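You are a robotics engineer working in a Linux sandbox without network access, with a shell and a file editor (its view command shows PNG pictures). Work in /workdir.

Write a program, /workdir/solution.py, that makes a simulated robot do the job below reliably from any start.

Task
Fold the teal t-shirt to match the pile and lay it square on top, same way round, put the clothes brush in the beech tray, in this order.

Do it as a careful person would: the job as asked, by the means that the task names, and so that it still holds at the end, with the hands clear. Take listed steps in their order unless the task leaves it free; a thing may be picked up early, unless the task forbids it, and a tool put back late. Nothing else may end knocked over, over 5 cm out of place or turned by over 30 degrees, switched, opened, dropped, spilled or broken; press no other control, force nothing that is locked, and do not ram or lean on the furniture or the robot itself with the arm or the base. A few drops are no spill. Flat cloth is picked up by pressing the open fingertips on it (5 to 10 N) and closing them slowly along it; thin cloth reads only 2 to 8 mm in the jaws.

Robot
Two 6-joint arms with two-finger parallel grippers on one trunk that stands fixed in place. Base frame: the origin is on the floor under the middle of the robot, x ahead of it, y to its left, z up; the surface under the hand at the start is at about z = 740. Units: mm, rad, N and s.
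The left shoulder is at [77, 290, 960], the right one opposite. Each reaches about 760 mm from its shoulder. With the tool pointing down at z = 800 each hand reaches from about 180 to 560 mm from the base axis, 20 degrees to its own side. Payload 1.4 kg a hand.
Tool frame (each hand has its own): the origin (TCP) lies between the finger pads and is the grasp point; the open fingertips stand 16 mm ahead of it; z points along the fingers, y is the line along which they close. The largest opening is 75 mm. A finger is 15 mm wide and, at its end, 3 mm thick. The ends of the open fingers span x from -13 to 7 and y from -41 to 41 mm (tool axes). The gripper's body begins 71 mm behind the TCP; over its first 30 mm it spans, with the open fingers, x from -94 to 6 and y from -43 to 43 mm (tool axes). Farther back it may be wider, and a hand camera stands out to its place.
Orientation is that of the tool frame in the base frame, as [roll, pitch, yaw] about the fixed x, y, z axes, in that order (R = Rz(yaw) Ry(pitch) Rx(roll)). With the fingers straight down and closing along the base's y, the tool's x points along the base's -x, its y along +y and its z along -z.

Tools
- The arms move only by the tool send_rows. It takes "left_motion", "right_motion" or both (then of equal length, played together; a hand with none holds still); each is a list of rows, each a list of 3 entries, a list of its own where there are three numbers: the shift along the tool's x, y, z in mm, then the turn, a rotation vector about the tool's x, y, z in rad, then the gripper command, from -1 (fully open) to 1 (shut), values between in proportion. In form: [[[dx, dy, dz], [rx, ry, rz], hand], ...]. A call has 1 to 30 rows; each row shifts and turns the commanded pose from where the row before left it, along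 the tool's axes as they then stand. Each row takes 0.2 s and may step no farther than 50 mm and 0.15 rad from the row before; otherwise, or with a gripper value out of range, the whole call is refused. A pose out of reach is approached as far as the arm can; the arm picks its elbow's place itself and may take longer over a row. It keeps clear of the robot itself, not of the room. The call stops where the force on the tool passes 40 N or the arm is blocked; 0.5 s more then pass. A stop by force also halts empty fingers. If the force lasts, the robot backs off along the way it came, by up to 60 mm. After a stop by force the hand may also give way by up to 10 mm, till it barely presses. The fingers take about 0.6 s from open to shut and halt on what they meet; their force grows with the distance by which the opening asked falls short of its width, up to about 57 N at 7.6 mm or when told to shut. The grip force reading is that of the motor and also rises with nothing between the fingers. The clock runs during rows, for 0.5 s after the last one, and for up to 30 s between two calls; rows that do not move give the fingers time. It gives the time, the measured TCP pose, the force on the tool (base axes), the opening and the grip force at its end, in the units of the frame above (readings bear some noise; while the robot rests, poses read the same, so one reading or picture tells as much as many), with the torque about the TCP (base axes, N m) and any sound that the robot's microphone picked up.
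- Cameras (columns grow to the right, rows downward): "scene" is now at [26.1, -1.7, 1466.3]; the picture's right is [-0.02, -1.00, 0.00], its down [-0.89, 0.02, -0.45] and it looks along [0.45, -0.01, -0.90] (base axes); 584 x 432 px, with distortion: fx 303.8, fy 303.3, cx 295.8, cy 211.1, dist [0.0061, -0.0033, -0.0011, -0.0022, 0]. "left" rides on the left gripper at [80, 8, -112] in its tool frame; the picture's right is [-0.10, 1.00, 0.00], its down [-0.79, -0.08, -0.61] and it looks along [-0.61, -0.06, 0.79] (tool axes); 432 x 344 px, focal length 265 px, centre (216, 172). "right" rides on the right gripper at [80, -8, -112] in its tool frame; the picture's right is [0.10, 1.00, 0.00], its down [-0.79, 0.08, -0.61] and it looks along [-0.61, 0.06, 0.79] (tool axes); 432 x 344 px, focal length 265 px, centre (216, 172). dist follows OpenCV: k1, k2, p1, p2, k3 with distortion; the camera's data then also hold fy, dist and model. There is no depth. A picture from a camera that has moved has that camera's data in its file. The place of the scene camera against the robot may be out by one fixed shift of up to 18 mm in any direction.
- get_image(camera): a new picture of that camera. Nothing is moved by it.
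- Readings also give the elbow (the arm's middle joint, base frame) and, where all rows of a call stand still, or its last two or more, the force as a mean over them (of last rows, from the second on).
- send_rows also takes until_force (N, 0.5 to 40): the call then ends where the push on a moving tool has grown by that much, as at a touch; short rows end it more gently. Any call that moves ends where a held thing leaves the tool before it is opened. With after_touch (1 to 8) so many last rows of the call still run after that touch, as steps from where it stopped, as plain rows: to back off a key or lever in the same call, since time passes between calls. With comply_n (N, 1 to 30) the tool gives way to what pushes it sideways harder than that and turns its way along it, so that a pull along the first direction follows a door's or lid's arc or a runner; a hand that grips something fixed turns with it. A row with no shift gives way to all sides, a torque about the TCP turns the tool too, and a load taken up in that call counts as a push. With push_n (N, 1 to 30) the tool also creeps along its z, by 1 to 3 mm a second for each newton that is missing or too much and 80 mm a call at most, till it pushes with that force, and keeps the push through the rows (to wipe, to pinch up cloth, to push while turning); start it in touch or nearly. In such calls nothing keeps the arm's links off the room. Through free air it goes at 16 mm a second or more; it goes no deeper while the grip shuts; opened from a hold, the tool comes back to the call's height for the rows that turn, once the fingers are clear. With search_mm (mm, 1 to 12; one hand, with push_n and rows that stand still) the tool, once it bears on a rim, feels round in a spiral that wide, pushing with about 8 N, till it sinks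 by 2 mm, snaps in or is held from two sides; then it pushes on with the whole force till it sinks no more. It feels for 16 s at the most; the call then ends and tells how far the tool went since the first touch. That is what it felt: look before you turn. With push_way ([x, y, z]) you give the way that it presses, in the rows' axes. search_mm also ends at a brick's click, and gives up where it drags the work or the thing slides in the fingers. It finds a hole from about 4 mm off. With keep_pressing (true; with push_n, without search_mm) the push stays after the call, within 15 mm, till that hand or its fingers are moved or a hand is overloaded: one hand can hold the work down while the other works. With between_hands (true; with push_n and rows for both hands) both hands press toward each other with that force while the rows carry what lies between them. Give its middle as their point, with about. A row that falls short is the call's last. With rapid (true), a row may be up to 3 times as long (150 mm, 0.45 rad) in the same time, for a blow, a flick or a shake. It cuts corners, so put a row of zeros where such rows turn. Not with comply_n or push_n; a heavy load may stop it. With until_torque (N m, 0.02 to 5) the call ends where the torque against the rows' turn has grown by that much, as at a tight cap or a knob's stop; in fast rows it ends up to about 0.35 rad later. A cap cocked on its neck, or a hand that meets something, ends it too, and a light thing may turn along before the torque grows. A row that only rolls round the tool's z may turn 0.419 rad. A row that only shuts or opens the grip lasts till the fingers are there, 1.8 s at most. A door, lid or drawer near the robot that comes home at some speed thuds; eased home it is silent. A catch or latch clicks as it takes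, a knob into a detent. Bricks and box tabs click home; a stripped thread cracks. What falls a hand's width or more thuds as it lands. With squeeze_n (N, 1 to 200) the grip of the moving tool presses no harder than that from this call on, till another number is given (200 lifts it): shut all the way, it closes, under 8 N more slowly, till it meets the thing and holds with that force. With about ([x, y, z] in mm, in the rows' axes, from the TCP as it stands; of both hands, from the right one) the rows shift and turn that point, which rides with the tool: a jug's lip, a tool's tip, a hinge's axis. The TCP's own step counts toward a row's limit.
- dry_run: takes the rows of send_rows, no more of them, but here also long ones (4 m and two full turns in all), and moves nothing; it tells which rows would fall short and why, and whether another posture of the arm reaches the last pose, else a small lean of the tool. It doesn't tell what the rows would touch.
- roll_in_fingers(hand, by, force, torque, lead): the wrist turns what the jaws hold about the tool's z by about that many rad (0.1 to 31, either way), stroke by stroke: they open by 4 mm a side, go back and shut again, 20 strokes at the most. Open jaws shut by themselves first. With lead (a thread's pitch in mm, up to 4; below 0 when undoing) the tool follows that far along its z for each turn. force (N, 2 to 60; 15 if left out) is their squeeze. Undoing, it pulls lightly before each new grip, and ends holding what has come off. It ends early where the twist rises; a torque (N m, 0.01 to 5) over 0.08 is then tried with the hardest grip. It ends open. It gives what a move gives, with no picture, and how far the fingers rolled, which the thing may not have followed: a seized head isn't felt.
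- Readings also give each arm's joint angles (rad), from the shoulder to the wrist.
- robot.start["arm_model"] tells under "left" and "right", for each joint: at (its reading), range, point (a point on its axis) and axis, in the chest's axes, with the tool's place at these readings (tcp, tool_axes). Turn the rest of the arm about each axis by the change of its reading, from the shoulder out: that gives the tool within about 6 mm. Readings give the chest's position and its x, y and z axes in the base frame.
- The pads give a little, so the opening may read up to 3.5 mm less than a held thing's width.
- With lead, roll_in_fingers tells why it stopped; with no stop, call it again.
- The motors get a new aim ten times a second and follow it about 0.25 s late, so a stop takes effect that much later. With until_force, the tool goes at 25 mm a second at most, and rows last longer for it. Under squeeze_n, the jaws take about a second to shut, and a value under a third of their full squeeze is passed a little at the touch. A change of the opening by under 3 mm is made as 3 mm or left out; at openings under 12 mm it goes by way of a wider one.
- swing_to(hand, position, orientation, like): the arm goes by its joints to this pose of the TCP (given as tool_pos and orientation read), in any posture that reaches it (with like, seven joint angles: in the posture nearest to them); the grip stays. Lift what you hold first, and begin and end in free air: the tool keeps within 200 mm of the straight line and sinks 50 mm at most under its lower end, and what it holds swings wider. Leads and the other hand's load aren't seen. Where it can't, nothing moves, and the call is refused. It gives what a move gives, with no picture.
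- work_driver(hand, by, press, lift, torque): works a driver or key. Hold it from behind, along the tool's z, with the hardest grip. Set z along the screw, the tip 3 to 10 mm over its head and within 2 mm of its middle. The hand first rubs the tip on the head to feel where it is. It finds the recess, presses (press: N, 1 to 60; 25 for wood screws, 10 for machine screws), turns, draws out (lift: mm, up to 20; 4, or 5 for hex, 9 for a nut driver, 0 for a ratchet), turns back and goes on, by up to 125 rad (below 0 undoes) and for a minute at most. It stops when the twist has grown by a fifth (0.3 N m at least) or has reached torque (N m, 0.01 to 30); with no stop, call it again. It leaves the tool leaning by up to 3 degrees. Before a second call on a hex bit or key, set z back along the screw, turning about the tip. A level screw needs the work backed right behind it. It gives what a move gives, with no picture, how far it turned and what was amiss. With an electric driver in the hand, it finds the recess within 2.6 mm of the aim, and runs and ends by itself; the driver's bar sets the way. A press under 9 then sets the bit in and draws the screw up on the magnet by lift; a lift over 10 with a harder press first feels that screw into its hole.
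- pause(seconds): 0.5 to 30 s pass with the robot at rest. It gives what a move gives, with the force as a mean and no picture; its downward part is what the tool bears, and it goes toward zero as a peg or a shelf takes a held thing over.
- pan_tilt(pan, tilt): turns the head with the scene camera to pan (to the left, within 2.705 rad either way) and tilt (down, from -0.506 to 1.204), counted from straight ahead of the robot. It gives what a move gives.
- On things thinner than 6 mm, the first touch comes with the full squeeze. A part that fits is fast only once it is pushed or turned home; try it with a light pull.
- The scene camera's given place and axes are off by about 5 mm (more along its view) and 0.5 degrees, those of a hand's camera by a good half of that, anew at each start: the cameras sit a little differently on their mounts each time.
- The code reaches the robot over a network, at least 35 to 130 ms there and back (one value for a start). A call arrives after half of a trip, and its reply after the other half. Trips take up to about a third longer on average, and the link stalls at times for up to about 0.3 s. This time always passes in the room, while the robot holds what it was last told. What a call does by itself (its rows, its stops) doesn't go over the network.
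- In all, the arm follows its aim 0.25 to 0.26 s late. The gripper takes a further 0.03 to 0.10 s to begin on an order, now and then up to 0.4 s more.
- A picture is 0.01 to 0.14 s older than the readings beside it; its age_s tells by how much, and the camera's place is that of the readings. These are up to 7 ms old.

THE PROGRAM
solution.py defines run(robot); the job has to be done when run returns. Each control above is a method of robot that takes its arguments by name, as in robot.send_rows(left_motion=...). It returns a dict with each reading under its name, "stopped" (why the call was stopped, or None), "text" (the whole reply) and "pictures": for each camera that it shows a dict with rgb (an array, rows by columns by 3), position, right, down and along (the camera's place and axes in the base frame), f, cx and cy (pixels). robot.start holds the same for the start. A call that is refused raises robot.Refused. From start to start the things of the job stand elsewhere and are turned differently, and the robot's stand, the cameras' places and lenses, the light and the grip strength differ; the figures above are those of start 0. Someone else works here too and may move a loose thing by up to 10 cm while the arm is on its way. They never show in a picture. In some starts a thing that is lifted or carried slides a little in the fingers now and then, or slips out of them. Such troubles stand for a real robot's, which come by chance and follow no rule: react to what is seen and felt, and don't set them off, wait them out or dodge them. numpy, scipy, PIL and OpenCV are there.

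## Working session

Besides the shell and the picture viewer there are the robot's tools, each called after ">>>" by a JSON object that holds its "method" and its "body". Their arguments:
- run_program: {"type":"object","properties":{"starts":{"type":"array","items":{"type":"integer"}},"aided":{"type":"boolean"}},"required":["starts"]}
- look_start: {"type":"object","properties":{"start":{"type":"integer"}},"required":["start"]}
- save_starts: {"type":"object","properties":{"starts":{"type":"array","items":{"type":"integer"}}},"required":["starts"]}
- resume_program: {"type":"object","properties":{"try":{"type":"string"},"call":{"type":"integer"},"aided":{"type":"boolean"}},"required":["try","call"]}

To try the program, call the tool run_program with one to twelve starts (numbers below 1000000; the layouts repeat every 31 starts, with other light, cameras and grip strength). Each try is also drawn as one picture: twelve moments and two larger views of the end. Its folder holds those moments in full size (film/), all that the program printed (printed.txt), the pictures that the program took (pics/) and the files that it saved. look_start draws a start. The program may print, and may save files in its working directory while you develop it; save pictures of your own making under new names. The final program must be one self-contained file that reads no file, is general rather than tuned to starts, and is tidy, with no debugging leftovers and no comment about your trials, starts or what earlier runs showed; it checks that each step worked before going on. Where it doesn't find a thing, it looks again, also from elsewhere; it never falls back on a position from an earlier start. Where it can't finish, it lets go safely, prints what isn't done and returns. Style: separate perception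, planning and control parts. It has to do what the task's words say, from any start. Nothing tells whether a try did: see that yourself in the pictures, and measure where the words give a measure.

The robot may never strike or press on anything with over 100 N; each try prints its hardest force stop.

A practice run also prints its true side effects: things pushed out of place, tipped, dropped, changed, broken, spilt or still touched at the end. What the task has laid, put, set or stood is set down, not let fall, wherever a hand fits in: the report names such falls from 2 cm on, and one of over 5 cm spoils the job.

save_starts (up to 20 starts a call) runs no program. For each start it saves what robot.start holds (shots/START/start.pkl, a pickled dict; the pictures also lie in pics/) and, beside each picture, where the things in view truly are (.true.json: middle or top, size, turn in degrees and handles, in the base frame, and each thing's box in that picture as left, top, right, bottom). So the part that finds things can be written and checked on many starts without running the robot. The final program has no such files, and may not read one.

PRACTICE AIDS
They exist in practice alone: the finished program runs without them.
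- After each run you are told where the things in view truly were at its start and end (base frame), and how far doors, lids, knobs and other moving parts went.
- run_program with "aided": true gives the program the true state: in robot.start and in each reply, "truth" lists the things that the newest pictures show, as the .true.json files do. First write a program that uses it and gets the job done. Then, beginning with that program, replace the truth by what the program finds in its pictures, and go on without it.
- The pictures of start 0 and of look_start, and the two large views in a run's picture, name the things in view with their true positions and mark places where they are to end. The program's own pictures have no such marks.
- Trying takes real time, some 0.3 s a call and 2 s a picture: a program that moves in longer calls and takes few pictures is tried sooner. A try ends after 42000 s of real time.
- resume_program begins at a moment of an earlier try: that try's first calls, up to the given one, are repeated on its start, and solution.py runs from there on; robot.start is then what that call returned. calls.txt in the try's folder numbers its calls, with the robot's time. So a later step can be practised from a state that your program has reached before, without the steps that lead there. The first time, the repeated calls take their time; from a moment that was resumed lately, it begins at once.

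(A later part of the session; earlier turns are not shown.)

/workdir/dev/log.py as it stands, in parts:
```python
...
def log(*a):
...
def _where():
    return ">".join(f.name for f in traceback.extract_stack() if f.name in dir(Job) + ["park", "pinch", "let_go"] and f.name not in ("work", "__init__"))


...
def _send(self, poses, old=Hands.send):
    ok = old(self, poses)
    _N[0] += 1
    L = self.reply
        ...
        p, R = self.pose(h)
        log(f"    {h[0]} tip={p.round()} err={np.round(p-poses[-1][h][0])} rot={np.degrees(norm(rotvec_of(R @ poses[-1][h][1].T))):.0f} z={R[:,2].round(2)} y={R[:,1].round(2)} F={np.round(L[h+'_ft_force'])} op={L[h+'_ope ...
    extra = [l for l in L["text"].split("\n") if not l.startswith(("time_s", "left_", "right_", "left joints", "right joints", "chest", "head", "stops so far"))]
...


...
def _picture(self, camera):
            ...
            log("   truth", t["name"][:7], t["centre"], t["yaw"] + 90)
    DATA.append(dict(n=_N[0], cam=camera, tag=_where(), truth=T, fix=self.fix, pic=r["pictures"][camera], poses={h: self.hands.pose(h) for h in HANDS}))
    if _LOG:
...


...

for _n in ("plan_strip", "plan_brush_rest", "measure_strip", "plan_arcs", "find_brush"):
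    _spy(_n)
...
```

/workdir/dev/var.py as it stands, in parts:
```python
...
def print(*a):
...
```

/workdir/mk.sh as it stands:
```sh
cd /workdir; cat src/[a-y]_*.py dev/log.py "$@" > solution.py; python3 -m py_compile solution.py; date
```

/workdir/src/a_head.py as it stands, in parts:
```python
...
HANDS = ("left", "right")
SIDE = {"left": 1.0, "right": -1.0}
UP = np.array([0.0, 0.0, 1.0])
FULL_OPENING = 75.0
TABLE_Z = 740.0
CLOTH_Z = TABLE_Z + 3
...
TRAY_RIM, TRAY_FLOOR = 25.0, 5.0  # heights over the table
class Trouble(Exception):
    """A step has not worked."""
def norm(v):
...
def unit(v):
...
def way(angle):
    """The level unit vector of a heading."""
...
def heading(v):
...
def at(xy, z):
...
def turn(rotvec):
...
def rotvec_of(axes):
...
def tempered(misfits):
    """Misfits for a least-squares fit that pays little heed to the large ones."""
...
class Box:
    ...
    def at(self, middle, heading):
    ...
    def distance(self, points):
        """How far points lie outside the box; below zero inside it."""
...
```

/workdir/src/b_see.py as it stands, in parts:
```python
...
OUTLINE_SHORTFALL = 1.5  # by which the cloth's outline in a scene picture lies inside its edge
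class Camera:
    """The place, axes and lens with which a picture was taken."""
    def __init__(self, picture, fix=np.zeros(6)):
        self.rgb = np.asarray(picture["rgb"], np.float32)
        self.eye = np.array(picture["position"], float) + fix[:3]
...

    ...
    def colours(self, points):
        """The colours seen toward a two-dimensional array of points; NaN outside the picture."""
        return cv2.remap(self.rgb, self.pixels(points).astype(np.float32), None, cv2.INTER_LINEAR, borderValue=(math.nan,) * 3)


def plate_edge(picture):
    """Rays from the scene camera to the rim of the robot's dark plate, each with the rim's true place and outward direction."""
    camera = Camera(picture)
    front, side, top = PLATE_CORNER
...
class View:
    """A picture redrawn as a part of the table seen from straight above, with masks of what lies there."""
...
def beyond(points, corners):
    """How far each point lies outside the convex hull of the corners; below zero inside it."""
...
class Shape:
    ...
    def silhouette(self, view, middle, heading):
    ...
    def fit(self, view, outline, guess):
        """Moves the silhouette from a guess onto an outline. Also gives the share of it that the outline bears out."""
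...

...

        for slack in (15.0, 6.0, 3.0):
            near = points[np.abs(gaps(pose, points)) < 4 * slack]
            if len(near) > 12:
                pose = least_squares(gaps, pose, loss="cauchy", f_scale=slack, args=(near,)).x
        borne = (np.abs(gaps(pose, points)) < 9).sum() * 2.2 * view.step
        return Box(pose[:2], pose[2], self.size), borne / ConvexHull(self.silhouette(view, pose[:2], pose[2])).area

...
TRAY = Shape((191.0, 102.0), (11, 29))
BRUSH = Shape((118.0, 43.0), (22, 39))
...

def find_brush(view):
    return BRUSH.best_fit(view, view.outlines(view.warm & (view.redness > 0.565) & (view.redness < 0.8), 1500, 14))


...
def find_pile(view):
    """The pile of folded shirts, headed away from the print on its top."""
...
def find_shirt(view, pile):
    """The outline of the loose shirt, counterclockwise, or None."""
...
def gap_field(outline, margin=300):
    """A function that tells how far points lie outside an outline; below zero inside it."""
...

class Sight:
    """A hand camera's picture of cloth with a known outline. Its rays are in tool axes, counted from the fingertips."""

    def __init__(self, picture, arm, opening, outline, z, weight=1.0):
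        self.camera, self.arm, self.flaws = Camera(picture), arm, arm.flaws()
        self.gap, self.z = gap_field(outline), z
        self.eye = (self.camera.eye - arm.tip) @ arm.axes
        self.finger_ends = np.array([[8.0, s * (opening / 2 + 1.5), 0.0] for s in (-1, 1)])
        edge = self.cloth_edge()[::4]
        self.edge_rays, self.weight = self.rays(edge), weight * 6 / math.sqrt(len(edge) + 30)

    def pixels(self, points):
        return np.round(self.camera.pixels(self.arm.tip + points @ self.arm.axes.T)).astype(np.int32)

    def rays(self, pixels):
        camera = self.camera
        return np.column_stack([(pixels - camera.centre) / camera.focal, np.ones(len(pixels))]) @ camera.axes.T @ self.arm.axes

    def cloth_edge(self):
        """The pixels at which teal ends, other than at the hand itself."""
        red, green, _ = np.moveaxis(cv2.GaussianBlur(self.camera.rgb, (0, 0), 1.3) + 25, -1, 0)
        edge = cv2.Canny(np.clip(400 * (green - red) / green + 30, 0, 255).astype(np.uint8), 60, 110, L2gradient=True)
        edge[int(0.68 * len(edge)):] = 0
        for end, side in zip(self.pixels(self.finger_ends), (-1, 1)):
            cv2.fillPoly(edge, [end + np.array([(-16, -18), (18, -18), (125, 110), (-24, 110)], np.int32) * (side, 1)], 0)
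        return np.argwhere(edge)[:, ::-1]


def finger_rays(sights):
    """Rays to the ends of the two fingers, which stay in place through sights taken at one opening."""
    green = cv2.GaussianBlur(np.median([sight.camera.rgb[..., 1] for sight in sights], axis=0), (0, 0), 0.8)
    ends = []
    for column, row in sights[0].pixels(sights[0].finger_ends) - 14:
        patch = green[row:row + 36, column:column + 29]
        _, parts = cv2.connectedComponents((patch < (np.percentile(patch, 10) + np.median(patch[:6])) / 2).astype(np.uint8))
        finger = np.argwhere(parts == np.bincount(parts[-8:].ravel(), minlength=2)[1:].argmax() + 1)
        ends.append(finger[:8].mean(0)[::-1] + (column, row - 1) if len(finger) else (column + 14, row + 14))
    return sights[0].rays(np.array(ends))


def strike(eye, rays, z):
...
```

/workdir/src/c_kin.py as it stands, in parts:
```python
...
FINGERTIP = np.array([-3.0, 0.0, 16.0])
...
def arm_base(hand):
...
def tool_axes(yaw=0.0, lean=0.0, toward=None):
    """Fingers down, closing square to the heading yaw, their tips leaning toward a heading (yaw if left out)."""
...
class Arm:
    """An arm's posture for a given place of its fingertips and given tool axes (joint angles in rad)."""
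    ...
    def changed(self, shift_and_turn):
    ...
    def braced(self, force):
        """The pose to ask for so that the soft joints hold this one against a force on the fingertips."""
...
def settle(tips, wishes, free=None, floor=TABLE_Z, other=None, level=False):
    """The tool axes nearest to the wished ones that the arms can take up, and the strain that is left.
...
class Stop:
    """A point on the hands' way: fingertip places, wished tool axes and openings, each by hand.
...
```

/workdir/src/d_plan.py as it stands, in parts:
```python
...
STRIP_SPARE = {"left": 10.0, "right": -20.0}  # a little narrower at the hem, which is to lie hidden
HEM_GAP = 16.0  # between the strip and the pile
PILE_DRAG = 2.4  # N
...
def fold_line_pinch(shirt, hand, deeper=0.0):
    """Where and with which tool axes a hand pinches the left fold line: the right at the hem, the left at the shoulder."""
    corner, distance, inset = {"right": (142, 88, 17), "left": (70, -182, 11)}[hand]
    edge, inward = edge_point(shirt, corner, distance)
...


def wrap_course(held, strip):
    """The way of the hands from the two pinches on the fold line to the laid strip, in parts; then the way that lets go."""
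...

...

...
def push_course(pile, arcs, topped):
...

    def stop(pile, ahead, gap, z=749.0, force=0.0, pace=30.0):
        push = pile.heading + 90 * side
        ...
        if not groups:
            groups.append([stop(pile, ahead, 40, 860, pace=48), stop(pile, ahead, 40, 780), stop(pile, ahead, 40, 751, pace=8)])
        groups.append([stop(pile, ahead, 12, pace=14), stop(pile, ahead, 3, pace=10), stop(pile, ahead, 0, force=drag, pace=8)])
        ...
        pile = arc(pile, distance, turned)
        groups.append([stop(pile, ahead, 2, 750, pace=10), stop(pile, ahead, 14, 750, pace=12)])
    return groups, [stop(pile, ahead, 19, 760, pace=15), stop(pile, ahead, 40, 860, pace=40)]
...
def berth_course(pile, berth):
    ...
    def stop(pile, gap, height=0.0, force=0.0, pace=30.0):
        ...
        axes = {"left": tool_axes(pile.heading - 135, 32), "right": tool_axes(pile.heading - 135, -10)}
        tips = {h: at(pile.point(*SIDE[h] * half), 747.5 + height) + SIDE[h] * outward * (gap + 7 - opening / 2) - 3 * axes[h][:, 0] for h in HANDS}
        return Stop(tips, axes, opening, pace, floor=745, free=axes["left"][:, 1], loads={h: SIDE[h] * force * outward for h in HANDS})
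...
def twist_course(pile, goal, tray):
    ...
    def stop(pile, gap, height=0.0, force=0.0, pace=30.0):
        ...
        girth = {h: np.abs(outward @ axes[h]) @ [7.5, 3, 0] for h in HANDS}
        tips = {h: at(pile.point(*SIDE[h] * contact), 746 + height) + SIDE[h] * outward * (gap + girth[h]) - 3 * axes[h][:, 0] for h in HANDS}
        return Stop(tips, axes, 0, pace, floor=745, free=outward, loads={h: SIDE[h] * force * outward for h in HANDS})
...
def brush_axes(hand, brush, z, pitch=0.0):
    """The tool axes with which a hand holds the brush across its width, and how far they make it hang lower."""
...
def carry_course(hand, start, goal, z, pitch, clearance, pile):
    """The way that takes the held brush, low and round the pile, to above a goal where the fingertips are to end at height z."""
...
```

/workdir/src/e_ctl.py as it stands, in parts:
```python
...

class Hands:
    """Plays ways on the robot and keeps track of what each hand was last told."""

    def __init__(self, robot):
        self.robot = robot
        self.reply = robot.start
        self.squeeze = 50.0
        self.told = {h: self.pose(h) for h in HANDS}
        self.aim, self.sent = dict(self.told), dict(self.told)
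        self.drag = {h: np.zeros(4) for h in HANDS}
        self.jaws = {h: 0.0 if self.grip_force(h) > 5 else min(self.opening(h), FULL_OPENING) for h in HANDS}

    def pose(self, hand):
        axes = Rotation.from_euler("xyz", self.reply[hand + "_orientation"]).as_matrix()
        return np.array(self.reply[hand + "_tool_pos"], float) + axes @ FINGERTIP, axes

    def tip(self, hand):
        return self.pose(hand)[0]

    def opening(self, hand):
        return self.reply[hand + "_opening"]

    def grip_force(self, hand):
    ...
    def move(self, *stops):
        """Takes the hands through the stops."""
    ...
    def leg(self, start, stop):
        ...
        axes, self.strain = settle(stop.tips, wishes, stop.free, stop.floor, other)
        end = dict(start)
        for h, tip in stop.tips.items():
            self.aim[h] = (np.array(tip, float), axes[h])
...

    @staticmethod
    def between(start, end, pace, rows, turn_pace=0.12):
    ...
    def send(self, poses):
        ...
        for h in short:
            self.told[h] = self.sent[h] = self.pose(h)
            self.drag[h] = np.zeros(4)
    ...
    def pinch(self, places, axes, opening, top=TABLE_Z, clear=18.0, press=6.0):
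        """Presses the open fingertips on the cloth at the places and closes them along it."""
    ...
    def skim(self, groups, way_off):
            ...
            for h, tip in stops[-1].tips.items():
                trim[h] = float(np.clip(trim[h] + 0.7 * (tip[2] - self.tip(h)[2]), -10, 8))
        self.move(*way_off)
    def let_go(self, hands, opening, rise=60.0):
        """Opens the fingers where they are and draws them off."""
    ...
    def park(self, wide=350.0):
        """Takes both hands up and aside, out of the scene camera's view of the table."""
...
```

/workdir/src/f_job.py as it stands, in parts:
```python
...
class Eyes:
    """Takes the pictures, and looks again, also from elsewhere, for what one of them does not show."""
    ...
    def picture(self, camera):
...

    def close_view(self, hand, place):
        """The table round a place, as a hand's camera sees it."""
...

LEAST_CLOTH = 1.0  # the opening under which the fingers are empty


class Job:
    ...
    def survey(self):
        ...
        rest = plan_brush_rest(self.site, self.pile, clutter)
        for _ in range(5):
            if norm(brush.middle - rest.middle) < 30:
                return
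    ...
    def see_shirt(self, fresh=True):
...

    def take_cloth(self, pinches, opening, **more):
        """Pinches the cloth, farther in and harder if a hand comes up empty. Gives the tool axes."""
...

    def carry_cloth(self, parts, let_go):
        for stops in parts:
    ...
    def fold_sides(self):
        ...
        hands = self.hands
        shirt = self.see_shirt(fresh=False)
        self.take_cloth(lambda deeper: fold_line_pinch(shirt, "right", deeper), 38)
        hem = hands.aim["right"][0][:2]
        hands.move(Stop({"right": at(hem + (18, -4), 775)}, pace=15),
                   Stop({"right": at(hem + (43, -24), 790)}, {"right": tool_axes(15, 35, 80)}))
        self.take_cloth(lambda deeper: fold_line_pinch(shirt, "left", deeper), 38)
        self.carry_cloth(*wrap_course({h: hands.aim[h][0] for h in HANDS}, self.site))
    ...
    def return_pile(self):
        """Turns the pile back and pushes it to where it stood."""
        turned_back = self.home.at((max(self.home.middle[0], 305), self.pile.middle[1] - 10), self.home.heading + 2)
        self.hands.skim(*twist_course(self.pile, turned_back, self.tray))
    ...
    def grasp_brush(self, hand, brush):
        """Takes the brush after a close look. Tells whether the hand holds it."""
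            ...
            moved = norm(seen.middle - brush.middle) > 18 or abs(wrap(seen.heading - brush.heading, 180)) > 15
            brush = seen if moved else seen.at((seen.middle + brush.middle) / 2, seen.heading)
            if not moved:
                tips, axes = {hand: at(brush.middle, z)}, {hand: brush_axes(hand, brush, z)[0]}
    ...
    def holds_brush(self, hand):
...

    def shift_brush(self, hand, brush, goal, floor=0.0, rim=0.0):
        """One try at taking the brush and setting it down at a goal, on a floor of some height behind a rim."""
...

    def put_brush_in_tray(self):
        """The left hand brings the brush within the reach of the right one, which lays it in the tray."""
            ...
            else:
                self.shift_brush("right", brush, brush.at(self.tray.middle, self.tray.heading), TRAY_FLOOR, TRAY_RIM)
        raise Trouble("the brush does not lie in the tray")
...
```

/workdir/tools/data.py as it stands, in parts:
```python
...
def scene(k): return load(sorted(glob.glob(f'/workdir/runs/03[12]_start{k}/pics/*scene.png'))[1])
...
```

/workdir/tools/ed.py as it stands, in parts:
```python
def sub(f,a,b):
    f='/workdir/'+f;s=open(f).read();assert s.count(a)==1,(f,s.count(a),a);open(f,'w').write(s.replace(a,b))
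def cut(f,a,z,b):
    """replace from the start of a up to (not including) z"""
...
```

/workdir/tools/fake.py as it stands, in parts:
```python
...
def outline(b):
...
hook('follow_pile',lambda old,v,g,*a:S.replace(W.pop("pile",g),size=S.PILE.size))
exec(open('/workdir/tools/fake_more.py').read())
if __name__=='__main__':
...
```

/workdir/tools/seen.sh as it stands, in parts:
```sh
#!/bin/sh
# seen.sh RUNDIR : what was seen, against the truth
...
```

View /workdir/v/a.png

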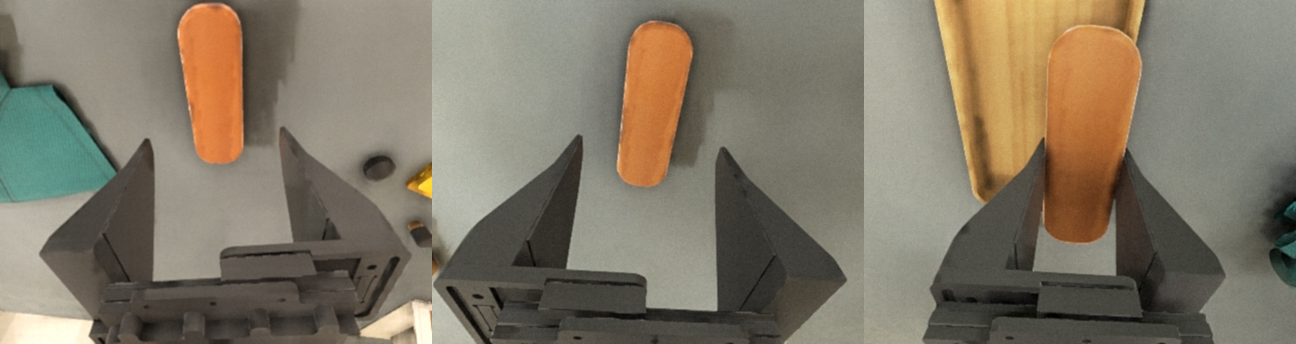

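```bash
cd /workdir && python3 - <<'E'
import sys;sys.path.insert(0,'tools')
from ed import *
f='src/b_see.py'
sub(f,'''        return cv2.remap(self.rgb, self.pixels(points).astype(np.float32), None, cv2.INTER_LINEAR, borderValue=(math.nan,) * 3)
''','''        return cv2.remap(self.rgb, self.pixels(points).astype(np.float32), None, cv2.INTER_LINEAR, borderValue=(math.nan,) * 3)

    def rays(self, pixels):
        """Directions toward pixels, for a lens without distortion."""
        return np.column_stack([(pixels - self.centre) / self.focal, np.ones(len(pixels))]) @ self.axes.T
''')
sub(f,'''def find_brush(view):''','''def follow_tray(view, guess):
    """The tray near a guess, of which the view may show only parts, or None."""
    outlines = view.outlines(view.warm & (guess.distance(view.grid) < 60), 150)
    if not outlines:
        return None
    tray = TRAY.fit(view, np.vstack(outlines), guess)[0]
    gaps = beyond(view.grid, TRAY.silhouette(view, tray.middle, tray.heading))
    expected, found = view.seen & (gaps < 0), view.warm & (gaps < 60)
    return tray if (expected & found).sum() > 0.7 * (expected | found).sum() and norm(tray.middle - guess.middle) < 35 else None


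def find_brush(view):''')
sub(f,'''        for slack in (15.0, 6.0, 3.0):
            near = points[np.abs(gaps(pose, points)) < 4 * slack]
            if len(near) > 12:
                pose = least_squares(gaps, pose, loss="cauchy", f_scale=slack, args=(near,)).x
''','''        for slack in (15.0, 6.0, 3.0):
            near = points[np.abs(gaps(pose, points)) < 4 * slack]
            if len(near) > 12:
                pose = least_squares(lambda p: np.append(gaps(p, near), (p[:2] - guess.middle) / 4), pose, loss="cauchy", f_scale=slack).x
''')
cut(f,'class Sight:',None,'''class Sight:
    """A hand camera's picture, with the arm's posture as it was read. Places are in tool axes, from the fingertips."""

    def __init__(self, picture, arm, opening):
        self.picture, self.arm, self.camera = picture, arm, Camera(picture)
        self.eye = (self.camera.eye - arm.tip) @ arm.axes
        self.finger_ends = np.array([[8.0, s * (opening / 2 + 1.5), 0.0] for s in (-1, 1)])

    def pixels(self, places):
        return np.round(self.camera.pixels(self.arm.tip + places @ self.arm.axes.T)).astype(np.int32)

    def rays(self, pixels):
        return self.camera.rays(pixels) @ self.arm.axes

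    def hidden(self, laden=False):
        """The part of the picture that the hand fills, and with laden the brush in it."""
        mask = np.zeros(self.camera.rgb.shape[:2], np.uint8)
        mask[int(0.68 * len(mask)):] = 1
        for end, side in zip(self.pixels(self.finger_ends), (-1, 1)):
            cv2.fillPoly(mask, [(end + np.array([(-14, -16), (16, -16), (125, 110), (-24, 110)]) * (side, 1)).astype(np.int32)], 1)
        if laden:
            cv2.fillPoly(mask, [self.pixels(np.array([(85, 28, -24), (85, -28, -24), (-85, -28, -24), (-85, 28, -24)]))], 1)
        return mask > 0

    def cloth_edge(self):
        """Rays to where teal ends."""
        red, green, _ = np.moveaxis(cv2.GaussianBlur(self.camera.rgb, (0, 0), 1.3) + 25, -1, 0)
        edge = cv2.Canny(np.clip(400 * (green - red) / green + 30, 0, 255).astype(np.uint8), 60, 110, L2gradient=True)
        return self.rays(np.argwhere((edge > 0) & ~self.hidden())[::4, ::-1])


def finger_rays(sights):
    """Rays to the ends of the two fingers, which stay in place through sights taken at one opening."""
    green = cv2.GaussianBlur(np.median([sight.camera.rgb[..., 1] for sight in sights], axis=0), (0, 0), 0.8)
    ends = []
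    for column, row in sights[0].pixels(sights[0].finger_ends) - 14:
        patch = green[row:row + 36, column:column + 29]
        _, parts = cv2.connectedComponents((patch < (np.percentile(patch, 10) + np.median(patch[:6])) / 2).astype(np.uint8))
        finger = np.argwhere(parts == np.bincount(parts[-8:].ravel(), minlength=2)[1:].argmax() + 1)
        ends.append(finger[:8].mean(0)[::-1] + (column, row - 1) if len(finger) else (column + 14, row + 14))
    return sights[0].rays(np.array(ends))


def strike(eye, rays, z):
    """Where rays from an eye meet the level z."""
    return (eye + rays * (z - eye[2]) / rays[:, 2:])[:, :2]


class Calibration:
    """How far a hand and its camera truly lie from where they are read."""

    MOUNT_DOUBT = np.array([2.0, 2.0, 3.0, 0.0035, 0.0035, 0.0035])

    def __init__(self, hand):
        self.hand = hand
        upright = [Arm(hand, at(arm_base(hand) + reach * way(0), TABLE_Z), tool_axes()) for reach in (240, 340, 440)]
        self.upright_shifts = np.array([arm.flaws()[:, :3] for arm in upright])  # here the readings are nearly true
        self.mount, self.sizes = np.zeros(6), np.zeros(len(upright[0].flaws()))

    def learn(self, sights, weights, outline):
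        """Finds the sizes of the arm's flaws with which the sights show the shirt on its known outline."""
        gap, fingers = gap_field(outline), finger_rays(sights)
        edges = [(sight, sight.arm.flaws(), sight.cloth_edge(), weight) for sight, weight in zip(sights, weights)]

        def misfit(guess, slack):
            mount, sizes = guess[:6] * self.MOUNT_DOUBT, guess[6:]
            aim = turn(mount[3:]).T
            ends = strike(sights[0].eye + mount[:3], fingers @ aim, 0) - sights[0].finger_ends[:, :2]
            parts = [guess, 4 * tempered(ends.ravel() / 2), ((sizes @ self.upright_shifts - (0, 0, 0.8)) / (7, 7, 1)).ravel()]
            for sight, flaws, rays, weight in edges:
                tip, axes = sight.arm.changed(sizes @ flaws)
                gaps = gap(strike(tip + axes @ (sight.eye + mount[:3]), rays @ aim @ axes.T, CLOTH_Z + 1)) - OUTLINE_SHORTFALL
                parts.append(6 * weight / math.sqrt(len(rays) + 30) * tempered(gaps / slack))
            return np.concatenate(parts)

        guess = np.zeros(6 + len(self.sizes))
        for slack in (24.0, 10.0, 5.0):
            guess = least_squares(misfit, guess, args=(slack,), ftol=1e-5, max_nfev=40).x
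        self.mount, self.sizes = guess[:6] * self.MOUNT_DOUBT, guess[6:]

    def true_pose(self, tip, axes):
        arm = Arm(self.hand, tip, axes)
        return arm.changed(self.sizes @ arm.flaws())

    def read_pose(self, tip, axes):
        """What is read when the hand truly has this pose."""
        wanted = Arm(self.hand, tip, axes)
        for _ in range(2):
            tip, axes = wanted.changed(-self.sizes @ Arm(self.hand, tip, axes).flaws())
        return tip, axes

    def camera(self, sight, laden):
        """The camera of a sight as it truly stood, blind where the hand is in its way."""
        tip, axes = self.true_pose(sight.arm.tip, sight.arm.axes)
        shift = tip + axes @ (sight.eye + self.mount[:3]) - sight.camera.eye
        camera = Camera(sight.picture, np.concatenate([shift, rotvec_of(axes @ turn(self.mount[3:]) @ sight.arm.axes.T)]))
        camera.rgb[sight.hidden(laden)] = math.nan
        return camera
''')
sub(f,'np.asarray(picture["rgb"], np.float32)','np.array(picture["rgb"], np.float32)')

f='src/e_ctl.py'
cut(f,'class Hands:','    def tip(self','''class Hands:
    """Plays ways on the robot. aim is each hand's last goal as a true pose; told and sent are poses as they are read."""

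    def __init__(self, robot):
        self.robot = robot
        self.reply = robot.start
        self.squeeze = 50.0
        self.calibration = {h: Calibration(h) for h in HANDS}
        self.told = {h: self.reading(h) for h in HANDS}
        self.aim, self.sent = dict(self.told), dict(self.told)
        self.drag = {h: np.zeros(4) for h in HANDS}
        self.jaws = {h: 0.0 if self.grip_force(h) > 5 else min(self.opening(h), FULL_OPENING) for h in HANDS}

    def reading(self, hand):
        axes = Rotation.from_euler("xyz", self.reply[hand + "_orientation"]).as_matrix()
        return np.array(self.reply[hand + "_tool_pos"], float) + axes @ FINGERTIP, axes

    def pose(self, hand):
        return self.calibration[hand].true_pose(*self.reading(hand))

''')
cut(f,'        end = dict(start)\n','    @staticmethod','''        self.aim.update({h: (np.array(stop.tips[h], float), axes[h]) for h in axes})

        def eased(poses):
            tips = {h: poses[h][0] for h in stop.tips}
            axes = settle(tips, {h: poses[h][1] for h in tips}, stop.free, stop.floor - 10, other)[0]
            return {h: (tips[h], axes[h]) for h in tips}

        end = dict(start)
        for h, pose in eased({h: self.calibration[h].read_pose(*self.aim[h]) for h in axes}).items():
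            end[h] = (*Arm(h, *pose).braced(stop.loads.get(h, np.zeros(3))), start[h][2] if stop.opening is None else stop.opening)
        poses = [start]
        for pose in self.between(start, end, min(stop.pace, 41), stop.rows):
            if not stop.loads and min(pose[h][0][2] for h in stop.tips) > stop.floor + 8:
                pose.update({h: (*better, pose[h][2]) for h, better in eased(pose).items()})
            poses += self.between(poses[-1], pose, 42, 1, 0.13)
        return poses[1:]

''')
sub(f,'self.told[h] = self.sent[h] = self.pose(h)','self.told[h] = self.sent[h] = self.reading(h)')
sub(f,'''                trim[h] = float(np.clip(trim[h] + 0.7 * (tip[2] - self.tip(h)[2]), -10, 8))''','''                high = self.tip(h)[2] - tip[2]
                trim[h] = float(np.clip(trim[h] - high * (0.7 if high > 0 else 0.3), -10, 3))''')

f='src/d_plan.py'
sub(f,'''def wrap_course(''','''def sight_stops(shirt, hand):
    """Stops from which a hand's camera sees the shirt's edge in many postures; the last is over the hand's first pinch."""
    side, middle = SIDE[hand], shirt.mean(0)

    def toward(corner, inset, distance, yaw=0.0, lean=0.0):
        place = shirt[np.argmax(shirt @ way(corner * side))]
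        place = at(place + inset * unit(middle - place), CLOTH_Z)
        reach = heading(place[:2] - arm_base(hand))
        axes = wish = tool_axes(reach + yaw, lean, reach)
        tip = place + distance * UP
        for _ in range(4):
            axes = settle({hand: tip}, {hand: wish})[0][hand]
            tip = np.maximum((tip + place - distance * axes[:, 2] + 0.28 * (distance - 160) * axes[:, 0]) / 2, (270, -np.inf, 0))
        return Stop({hand: tip}, {hand: axes}, PINCH_OPENING, pace=45)

    place, axes = fold_line_pinch(shirt, hand)
    return [toward(90, 70, 200, 75), toward(90, 40, 90), toward(90, 70, 200, -75), toward(140, 40, 120), toward(90, 230, 260),
            toward(-90, 60, 170, lean=20), Stop({hand: at(place[hand], 803)}, axes, pace=45)]


def wrap_course(''')
sub(f,'HEM_GAP = 16.0','PINCH_OPENING = 38.0\nHEM_GAP = 16.0')
sub(f,'"right": (142, 88, 17), "left": (70, -182, 11)','"right": (142, 88, 18), "left": (70, -182, 9)')
sub(f,'gap, z=749.0,','gap, z=745.0,')
sub(f,'stop(pile, ahead, 40, 751, pace=8)','stop(pile, ahead, 40, 748, pace=8)')
sub(f,'[stop(pile, ahead, 2, 750, pace=10), stop(pile, ahead, 14, 750, pace=12)]','[stop(pile, ahead, 2, pace=10), stop(pile, ahead, 14, pace=12)]')
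sub(f,'747.5 + height)','746.5 + 1.5 * SIDE[h] + height)')
sub(f,'746 + height)','745.5 + SIDE[h] + height)')

f='src/f_job.py'
cut(f,'    def close_view','\n\n# ---','''    def sight(self, hand):
        return Sight(self.picture(hand), Arm(hand, *self.hands.reading(hand)), self.hands.opening(hand))

    def close_view(self, hand, place, laden=False):
        """The table round a place, as a hand's camera sees it."""
        return View(self.hands.calibration[hand].camera(self.sight(hand), laden), place - 190, place + 190)

    def calibrate(self, hand, shirt):
        """Shows a hand the shirt from many sides, to learn how far its readings are off."""
        self.hands.park()
        sights = []
        for stop in sight_stops(shirt, hand):
            self.hands.move(stop)
            sights.append(self.sight(hand))
        self.hands.calibration[hand].learn(sights, [1] * (len(sights) - 1) + [2], shirt)
''')
sub(f,'''        for _ in range(5):
            if norm(brush''','''        shirt = self.see_shirt(fresh=False)
        for hand in ("right", "left"):
            self.eyes.calibrate(hand, shirt)
        for _ in range(5):
            if norm(brush''')
cut(f,'    def take_cloth','    def carry_cloth','''    def take_cloth(self, pinches, opening, thickness=LEAST_CLOTH, **more):
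        """Pinches the cloth, again farther in and harder where a hand holds less than a thickness. Gives the tool axes."""
        wanting = None
        for attempt in range(5):
            places, axes = pinches(3.0 * attempt)
            self.hands.pinch({h: places[h] for h in wanting or places}, axes, opening + 4 * attempt, press=6.5 + 0.9 * attempt, **more)
            wanting = [h for h in places if self.hands.opening(h) < (thickness if attempt < 3 else LEAST_CLOTH)]
            if not wanting:
                return axes
            self.hands.let_go(wanting, opening, 30)
        raise Trouble("the cloth could not be pinched")

''')
sub(f,'"right", deeper), 38)','"right", deeper), PINCH_OPENING, BOTH_LAYERS)')
sub(f,'"left", deeper), 38)','"left", deeper), PINCH_OPENING)')
sub(f,'''are empty
''','''are empty
BOTH_LAYERS = 2.4  # the opening from which they hold the shirt's front and back
''')
sub(f,'''            brush = seen if moved else seen.at((seen.middle + brush.middle) / 2, seen.heading)
''','''            brush = seen
''')
cut(f,'    def shift_brush','    def put_brush','''    def shift_brush(self, hand, brush, goal, into_tray=False):
        """One try at taking the brush and setting it down at a goal. If the tray is gone from there, the brush is put back."""
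        hands = self.hands
        if not self.grasp_brush(hand, brush):
            return
        start, axes = hands.pose(hand)
        pitch = -math.degrees(math.asin(axes[2, 0]))
        z, clearance = (start[2] + TRAY_FLOOR, TRAY_RIM + 10) if into_tray else (start[2], 15)

        def carry(goal):
            for stop in carry_course(hand, hands.tip(hand), goal, z, pitch, clearance, self.pile):
                if self.holds_brush(hand):
                    hands.move(stop)

        carry(goal)
        if into_tray and self.holds_brush(hand):
            tray = follow_tray(self.eyes.close_view(hand, goal.middle, laden=True), self.tray)
            if tray is None:
                goal, z = brush.at(start[:2], heading(axes[:2, 0])), start[2]
                carry(goal)
            else:
                goal = goal.at(tray.middle, tray.heading)
        if self.holds_brush(hand):
            axes, droop = brush_axes(hand, goal, z, pitch)
            hands.move(Stop({hand: at(goal.middle, z + droop + clearance - 5)}, {hand: axes}, pace=10),
                       Stop({hand: at(goal.middle, z + droop)}, {hand: axes}, pace=7))
        hands.let_go([hand], BRUSH.size[1] + 14, 70)

''')
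sub(f,'self.tray.heading), TRAY_FLOOR, TRAY_RIM)','self.tray.heading), into_tray=True)')
sub(f,'self.home.heading + 2)','self.home.heading + 3)')
f='dev/log.py'
sub(f,'poses={h: self.hands.pose(h) for h in HANDS}','poses={h: self.hands.reading(h) for h in HANDS}, op={h: self.hands.opening(h) for h in HANDS}, cal={h: (c.mount, c.sizes) for h, c in self.hands.calibration.items()}')
sub(f,"err={np.round(p-poses[-1][h][0])} rot={np.degrees(norm(rotvec_of(R @ poses[-1][h][1].T))):.0f}","err={np.round(p-self.aim[h][0])} rot={np.degrees(norm(rotvec_of(R @ self.aim[h][1].T))):.0f}")
sub(f,'"find_brush"):','"find_brush", "follow_tray"):')
sub(f,'["park", "pinch", "let_go"]','["park", "pinch", "let_go", "calibrate"]')
open('/workdir/dev/log.py','a').write('''

def _learn(self, *a, old=Calibration.learn):
    old(self, *a)
    p = a[0][-1].arm
    log("   NOTE cal", self.hand, np.round(self.true_pose(p.tip, p.axes)[0] - p.tip), np.round(np.degrees((self.sizes @ p.flaws())[3:])), np.round(self.mount[:3]))


Calibration.learn = _learn
''')
open('/workdir/tools/fake_more.py','a').write("S.Calibration.learn=lambda *a:None\nhook('follow_tray',lambda old,v,g:g)\n")
E
sh mk.sh; OMP_NUM_THREADS=1 python3 tools/fake.py 0 4 16 10 | grep -E "!!|Error|end|File|Stopped"
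```

```text
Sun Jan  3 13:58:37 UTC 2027
   tilt 1 end
== end 0 230.2 cpu 7
   tilt 9 end
== end 4 225.2 cpu 7
   !! strain fold_onto_pile>carry_cloth 0.04 {} {'left': [221.0, -258.0, 800.0], 'right': [408.0, -301.0, 800.0]}
   !! strain return_pile 0.0 {'left': 10, 'right': 0} {'left': [221.0, -75.0, 750.0], 'right': [456.0, -293.0, 746.0]}
   !! PLATE return_pile left 10 [221. -76. 826.]
   tilt 18 end
== end 16 233.8 cpu 6
   !! GAP fold_sides>take_cloth>pinch 14 [542. 225. 711.] [255. 202. 795.]
   tilt 1 end
== end 10 220.6 cpu 7
```

```bash
cd /workdir && cat >> dev/log.py <<'E'
_EYES = []


def _eyes(self, *a, old=Eyes.__init__):
    old(self, *a)
    _EYES.append(self)


def _pinch(self, places, *a, old=Hands.pinch, **k):
    old(self, places, *a, **k)
    for h in places:
        log("   PINCH", h, places[h].round(), self.opening(h))
        _EYES[-1].picture(h)


Eyes.__init__, Hands.pinch = _eyes, _pinch
E
sh mk.sh; python3 - <<'E'
import sys;sys.path.insert(0,'tools')
from show import *
for k in (0,4,16):
    v=View(Camera(scene(k)));o=find_shirt(v,find_pile(v))
    for h in HANDS: print(k,h[0],*[(s.tips[h].round().astype(int).tolist(),round(np.degrees(np.arccos(-s.axes[h][2,2])))) for s in sight_stops(o,h)])
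E
```

```text
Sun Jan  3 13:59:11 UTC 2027
0 l ([461, 196, 943], 0) ([497, 230, 833], 0) ([466, 216, 943], 0) ([270, 161, 863], 0) ([355, 91, 999], 5) ([374, -97, 902], 20) ([564, 99, 803], 12)
0 r ([411, -143, 943], 0) ([430, -156, 833], 0) ([402, -125, 943], 0) ([270, -45, 863], 0) ([345, -19, 996], 8) ([421, 152, 891], 27) ([226, 104, 803], 25)
4 l ([513, 265, 943], 3) ([553, 302, 834], 5) ([514, 285, 943], 3) ([328, 230, 863], 0) ([406, 152, 998], 6) ([428, -35, 902], 20) ([624, 167, 803], 21)
4 r ([461, -80, 942], 3) ([488, -86, 833], 1) ([451, -63, 942], 3) ([309, 22, 863], 0) ([387, 30, 986], 15) ([464, 200, 869], 39) ([287, 170, 803], 1)
16 l ([551, 112, 936], 13) ([602, 136, 834], 21) ([558, 132, 936], 13) ([399, 67, 863], 0) ([447, 21, 983], 16) ([468, -166, 878], 35) ([695, -5, 803], 49)
16 r ([517, -242, 942], 4) ([547, -259, 834], 4) ([514, -223, 942], 4) ([377, -143, 863], 0) ([450, -106, 991], 11) ([535, 62, 886], 31) ([356, 11, 803], 0)
```

>>> {"method": "run_program", "body": {"starts": [4,1], "aided": true}}

```text
start 4: the program ran to its end; ended at 281 s after 134 calls; force stops 0; side effects: none; picture: runs/036_start4/film.png
truly, at the start (base frame, mm): teal t-shirt middle [450.0, 96.0, 747.0], its own corners (two of the hem, then the upper outer ends) [[286.0, 257.0, 742.0], [268.0, -27.0, 742.0], [484.0, -143.0, 742.0], [562.0, 321.0, 742.0]], the middle of its top edge [639.0, 68.0, 746.0], 67% lying open; clothes brush middle [423.0, 406.0, 756.0], turned -74.0 degrees; folded teal t-shirt middle [359.0, -341.0, 771.0], turned -90.0 degrees; folded teal t-shirt middle [356.0, -338.0, 750.0], turned -92.0 degrees
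truly, at the end (base frame, mm): teal t-shirt middle [344.0, -336.0, 792.0], its own corners (two of the hem, then the upper outer ends) [[469.0, -327.0, 791.0], [445.0, -400.0, 792.0], [408.0, -330.0, 788.0], [381.0, -378.0, 795.0]], the middle of its top edge [452.0, -369.0, 792.0], 28% lying open; clothes brush middle [688.0, -351.0, 761.0], turned 2.0 degrees; tee tray top [693.0, -357.0, 745.0], turned -85.0 degrees; folded teal t-shirt middle [338.0, -357.0, 771.0], turned -108.0 degrees; folded teal t-shirt middle [346.0, -351.0, 750.0], turned -98.0 degrees; wheel knob middle [470.0, 580.0, 749.0], turned -90.0 degrees

start 1: the program ran to its end; ended at 177 s after 93 calls; force stops 0; side effects: tee pile was pushed out of place; picture: runs/036_start1/film.png
truly, at the start (base frame, mm): teal t-shirt middle [438.0, 56.0, 747.0], its own corners (two of the hem, then the upper outer ends) [[274.0, 217.0, 742.0], [256.0, -67.0, 742.0], [472.0, -183.0, 742.0], [550.0, 281.0, 742.0]], the middle of its top edge [627.0, 27.0, 746.0], 67% lying open; clothes brush middle [266.0, 273.0, 756.0], turned -1.0 degrees; tee tray top [575.0, -381.0, 745.0], turned -78.0 degrees; folded teal t-shirt middle [311.0, -351.0, 771.0], turned -85.0 degrees; folded teal t-shirt middle [312.0, -344.0, 750.0], turned -88.0 degrees; beech tray middle [575.0, -381.0, 752.0], turned -78.0 degrees
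truly, at the end (base frame, mm): teal t-shirt middle [416.0, 202.0, 747.0], its own corners (two of the hem, then the upper outer ends) [[332.0, -36.0, 742.0], [383.0, -56.0, 742.0], [393.0, 336.0, 741.0], [495.0, 332.0, 745.0]], the middle of its top edge [471.0, 408.0, 742.0], 52% lying open; clothes brush middle [285.0, 538.0, 756.0], turned 170.0 degrees; tee tray top [575.0, -381.0, 745.0], turned -78.0 degrees; folded teal t-shirt middle [265.0, -148.0, 771.0], turned -29.0 degrees; folded teal t-shirt middle [255.0, -175.0, 750.0], turned -43.0 degrees; beech tray middle [575.0, -381.0, 752.0], turned -78.0 degrees
Stopped: the pile is not to be seen. Not done: fold the t-shirt and lay it on the pile; put the clothes brush in the tray.
```

```bash
cd /workdir; for k in 4 1; do grep -E "PINCH|NOTE cal" runs/036_start$k/log.txt | tr -s ' \n' ' '; echo; sh tools/seen.sh runs/036_start$k "fetch|return|fold_onto_pile |put_br"; done; python3 tools/show.py 036 strip,berth,laid,end -s 0.6
```

```text
 NOTE cal right [ 6. -24. -8.] [-4. 3. -1.] [ 0. -1. 1.] NOTE cal left [6. 2. 2.] [-2. -2. 1.] [-1. 1. -6.] PINCH right [288. 163.] 4.9 PINCH left [624. 157.] 2.9 PINCH left [349. 214.] 4.6 PINCH right [509. 177.] 4.1 
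#54 pic scene fetch_pile>see_shirt clothes [283, 538, 756] 79 folded [359, -341, 771] 0 folded [356, -338, 750] -2 NOTE measure_strip [427, 190], 77.2, (484, 213 SEEN pile [358, -339], -0.4, (234, 204 NOTE plan_arcs [[118, 39]]
#62 pic scene fetch_pile>see_pile clothes [283, 538, 756] 79 folded [325, -221, 771] 37 folded [322, -224, 750] 34 SEEN pile [325, -222], 36.6, (234, 204
#70 pic scene fetch_pile>see_pile clothes [283, 538, 756] 79 folded [347, -179, 771] 77 folded [353, -175, 750] 74 SEEN pile [349, -178], 76.2, (234, 204 NOTE measure_strip [427, 190], 77.1, (484, 213
#80 pic scene fold_onto_pile clothes [283, 538, 756] 79 folded [347, -179, 771] 77 folded [353, -175, 750] 74
#89 pic scene return_pile>see_pile clothes [283, 538, 756] 79 folded [361, -206, 771] -15 folded [368, -197, 750] -4 SEEN pile [366, -195], -16.5, (234, 204 NOTE plan_arcs [[-72, 18], [-72, -2]]
#101 pic scene return_pile>see_pile clothes [283, 538, 756] 79 folded [338, -357, 771] -18 folded [346, -351, 750] -8 SEEN pile [346, -349], -13.6, (234, 204 NOTE find_brush [284, 540], 79.3, (118, 43 SEEN brush [284, 540], 79.3, (118, 43 SEEN tray [633, -327], -79.7, (191, 102
#103 pic left put_brush_in_tray>shift_brush>grasp_brush NOTE find_brush [284, 536], 80.5, (118, 43
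#110 pic scene put_brush_in_tray clothes [398, 0, 756] 1 folded [338, -357, 771] -18 folded [346, -351, 750] -8 NOTE find_brush [399, 0], 1.4, (118, 43 SEEN brush [399, 0], 1.4, (118, 43 SEEN tray [633, -326], -79.6, (191, 102
#112 pic right put_brush_in_tray>shift_brush>grasp_brush NOTE find_brush [390, 1], -1, (118, 43
#116 pic right put_brush_in_tray>shift_brush NOTE follow_tray NoneType
#123 pic scene put_brush_in_tray clothes [393, 1, 756] -1 folded [338, -357, 771] -18 folded [346, -351, 750] -8 NOTE find_brush [392, 1], -0.9, (118, 43 SEEN brush [392, 1], -0.9, (118, 43 SEEN tray [691, -355], -85.3, (191, 102
#125 pic right put_brush_in_tray>shift_brush>grasp_brush NOTE find_brush [386, 2], -2, (118, 43
#129 pic right put_brush_in_tray>shift_brush NOTE follow_tray [700, -354], -84.7, (191, 102
#133 pic scene put_brush_in_tray clothes [688, -351, 761] 92 folded [338, -357, 771] -18 folded [346, -351, 750] -8 NOTE find_brush [690, -353], -87.2, (118, 43 SEEN brush [690, -353], -87.2, (118, 43 SEEN tray [691, -355], -85.2, (191, 102
 NOTE cal right [-3. 15. -3.] [ 3. -2. -0.] [ 2. 1. -1.] NOTE cal left [ 3. -1. 2.] [ 1. -1. 1.] [ 1. 1. -1.] PINCH right [277. 121.] 3.2 PINCH left [613. 115.] 2.7 
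#54 pic scene fetch_pile>see_shirt clothes [285, 538, 756] 260 folded [311, -351, 771] 5 folded [312, -344, 750] 2 NOTE measure_strip [421, 186], 75.2, (479, 211 SEEN pile [313, -349], 3.6, (234, 204 NOTE plan_arcs [[130, 33]]
#63 pic scene fetch_pile>see_pile clothes [285, 538, 756] 260 folded [269, -220, 771] 35 folded [266, -221, 750] 32 SEEN pile [270, -219], 33.9, (234, 204 TEXT ["right hand out of reach, approached as far as the arm can: row 19 (row 19: the arm would meet the robot's body; short by 13 mm and 0 rad"] TEXT ["right hand out of reac
#71 pic scene fetch_pile>see_pile clothes [285, 538, 756] 260 folded [271, -158, 771] 63 folded [262, -186, 750] 49 SEEN pile [289, -143], 74.7, (234, 204 !! strain fetch_pile 0 {'left': 29, 'right': 0} {'left': [221, -3, 752], 'right': [359, -288, 746]} !! strain fetch_pile 0 {'left': 26, 'right': 0} {'left': [231, -21, 740], '
#78 pic scene fetch_pile>see_pile clothes [285, 538, 756] 260 folded [265, -148, 771] 61 folded [255, -175, 750] 47
#79 pic scene fetch_pile>see_pile clothes [285, 538, 756] 260 folded [265, -148, 771] 61 folded [255, -175, 750] 47
#80 pic scene fetch_pile>see_pile clothes [285, 538, 756] 260 folded [265, -148, 771] 61 folded [255, -175, 750] 47 SEEN pile [284, -145], 76.9, (234, 204 !! strain fetch_pile 0 {'left': 39, 'right': 0} {'left': [211, -8, 752], 'right': [360, -287, 746]} !! strain fetch_pile 0 {'left': 34, 'right': 0} {'left': [222, -26, 740], '
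#87 pic scene fetch_pile>see_pile clothes [285, 538, 756] 260 folded [265, -148, 771] 61 folded [255, -175, 750] 47
#88 pic scene fetch_pile>see_pile clothes [285, 538, 756] 260 folded [265, -148, 771] 61 folded [255, -175, 750] 47
#89 pic scene fetch_pile>see_pile clothes [285, 538, 756] 260 folded [265, -148, 771] 61 folded [255, -175, 750] 47
#90 pic scene fetch_pile>see_pile clothes [285, 538, 756] 260 folded [265, -148, 771] 61 folded [255, -175, 750] 47
```

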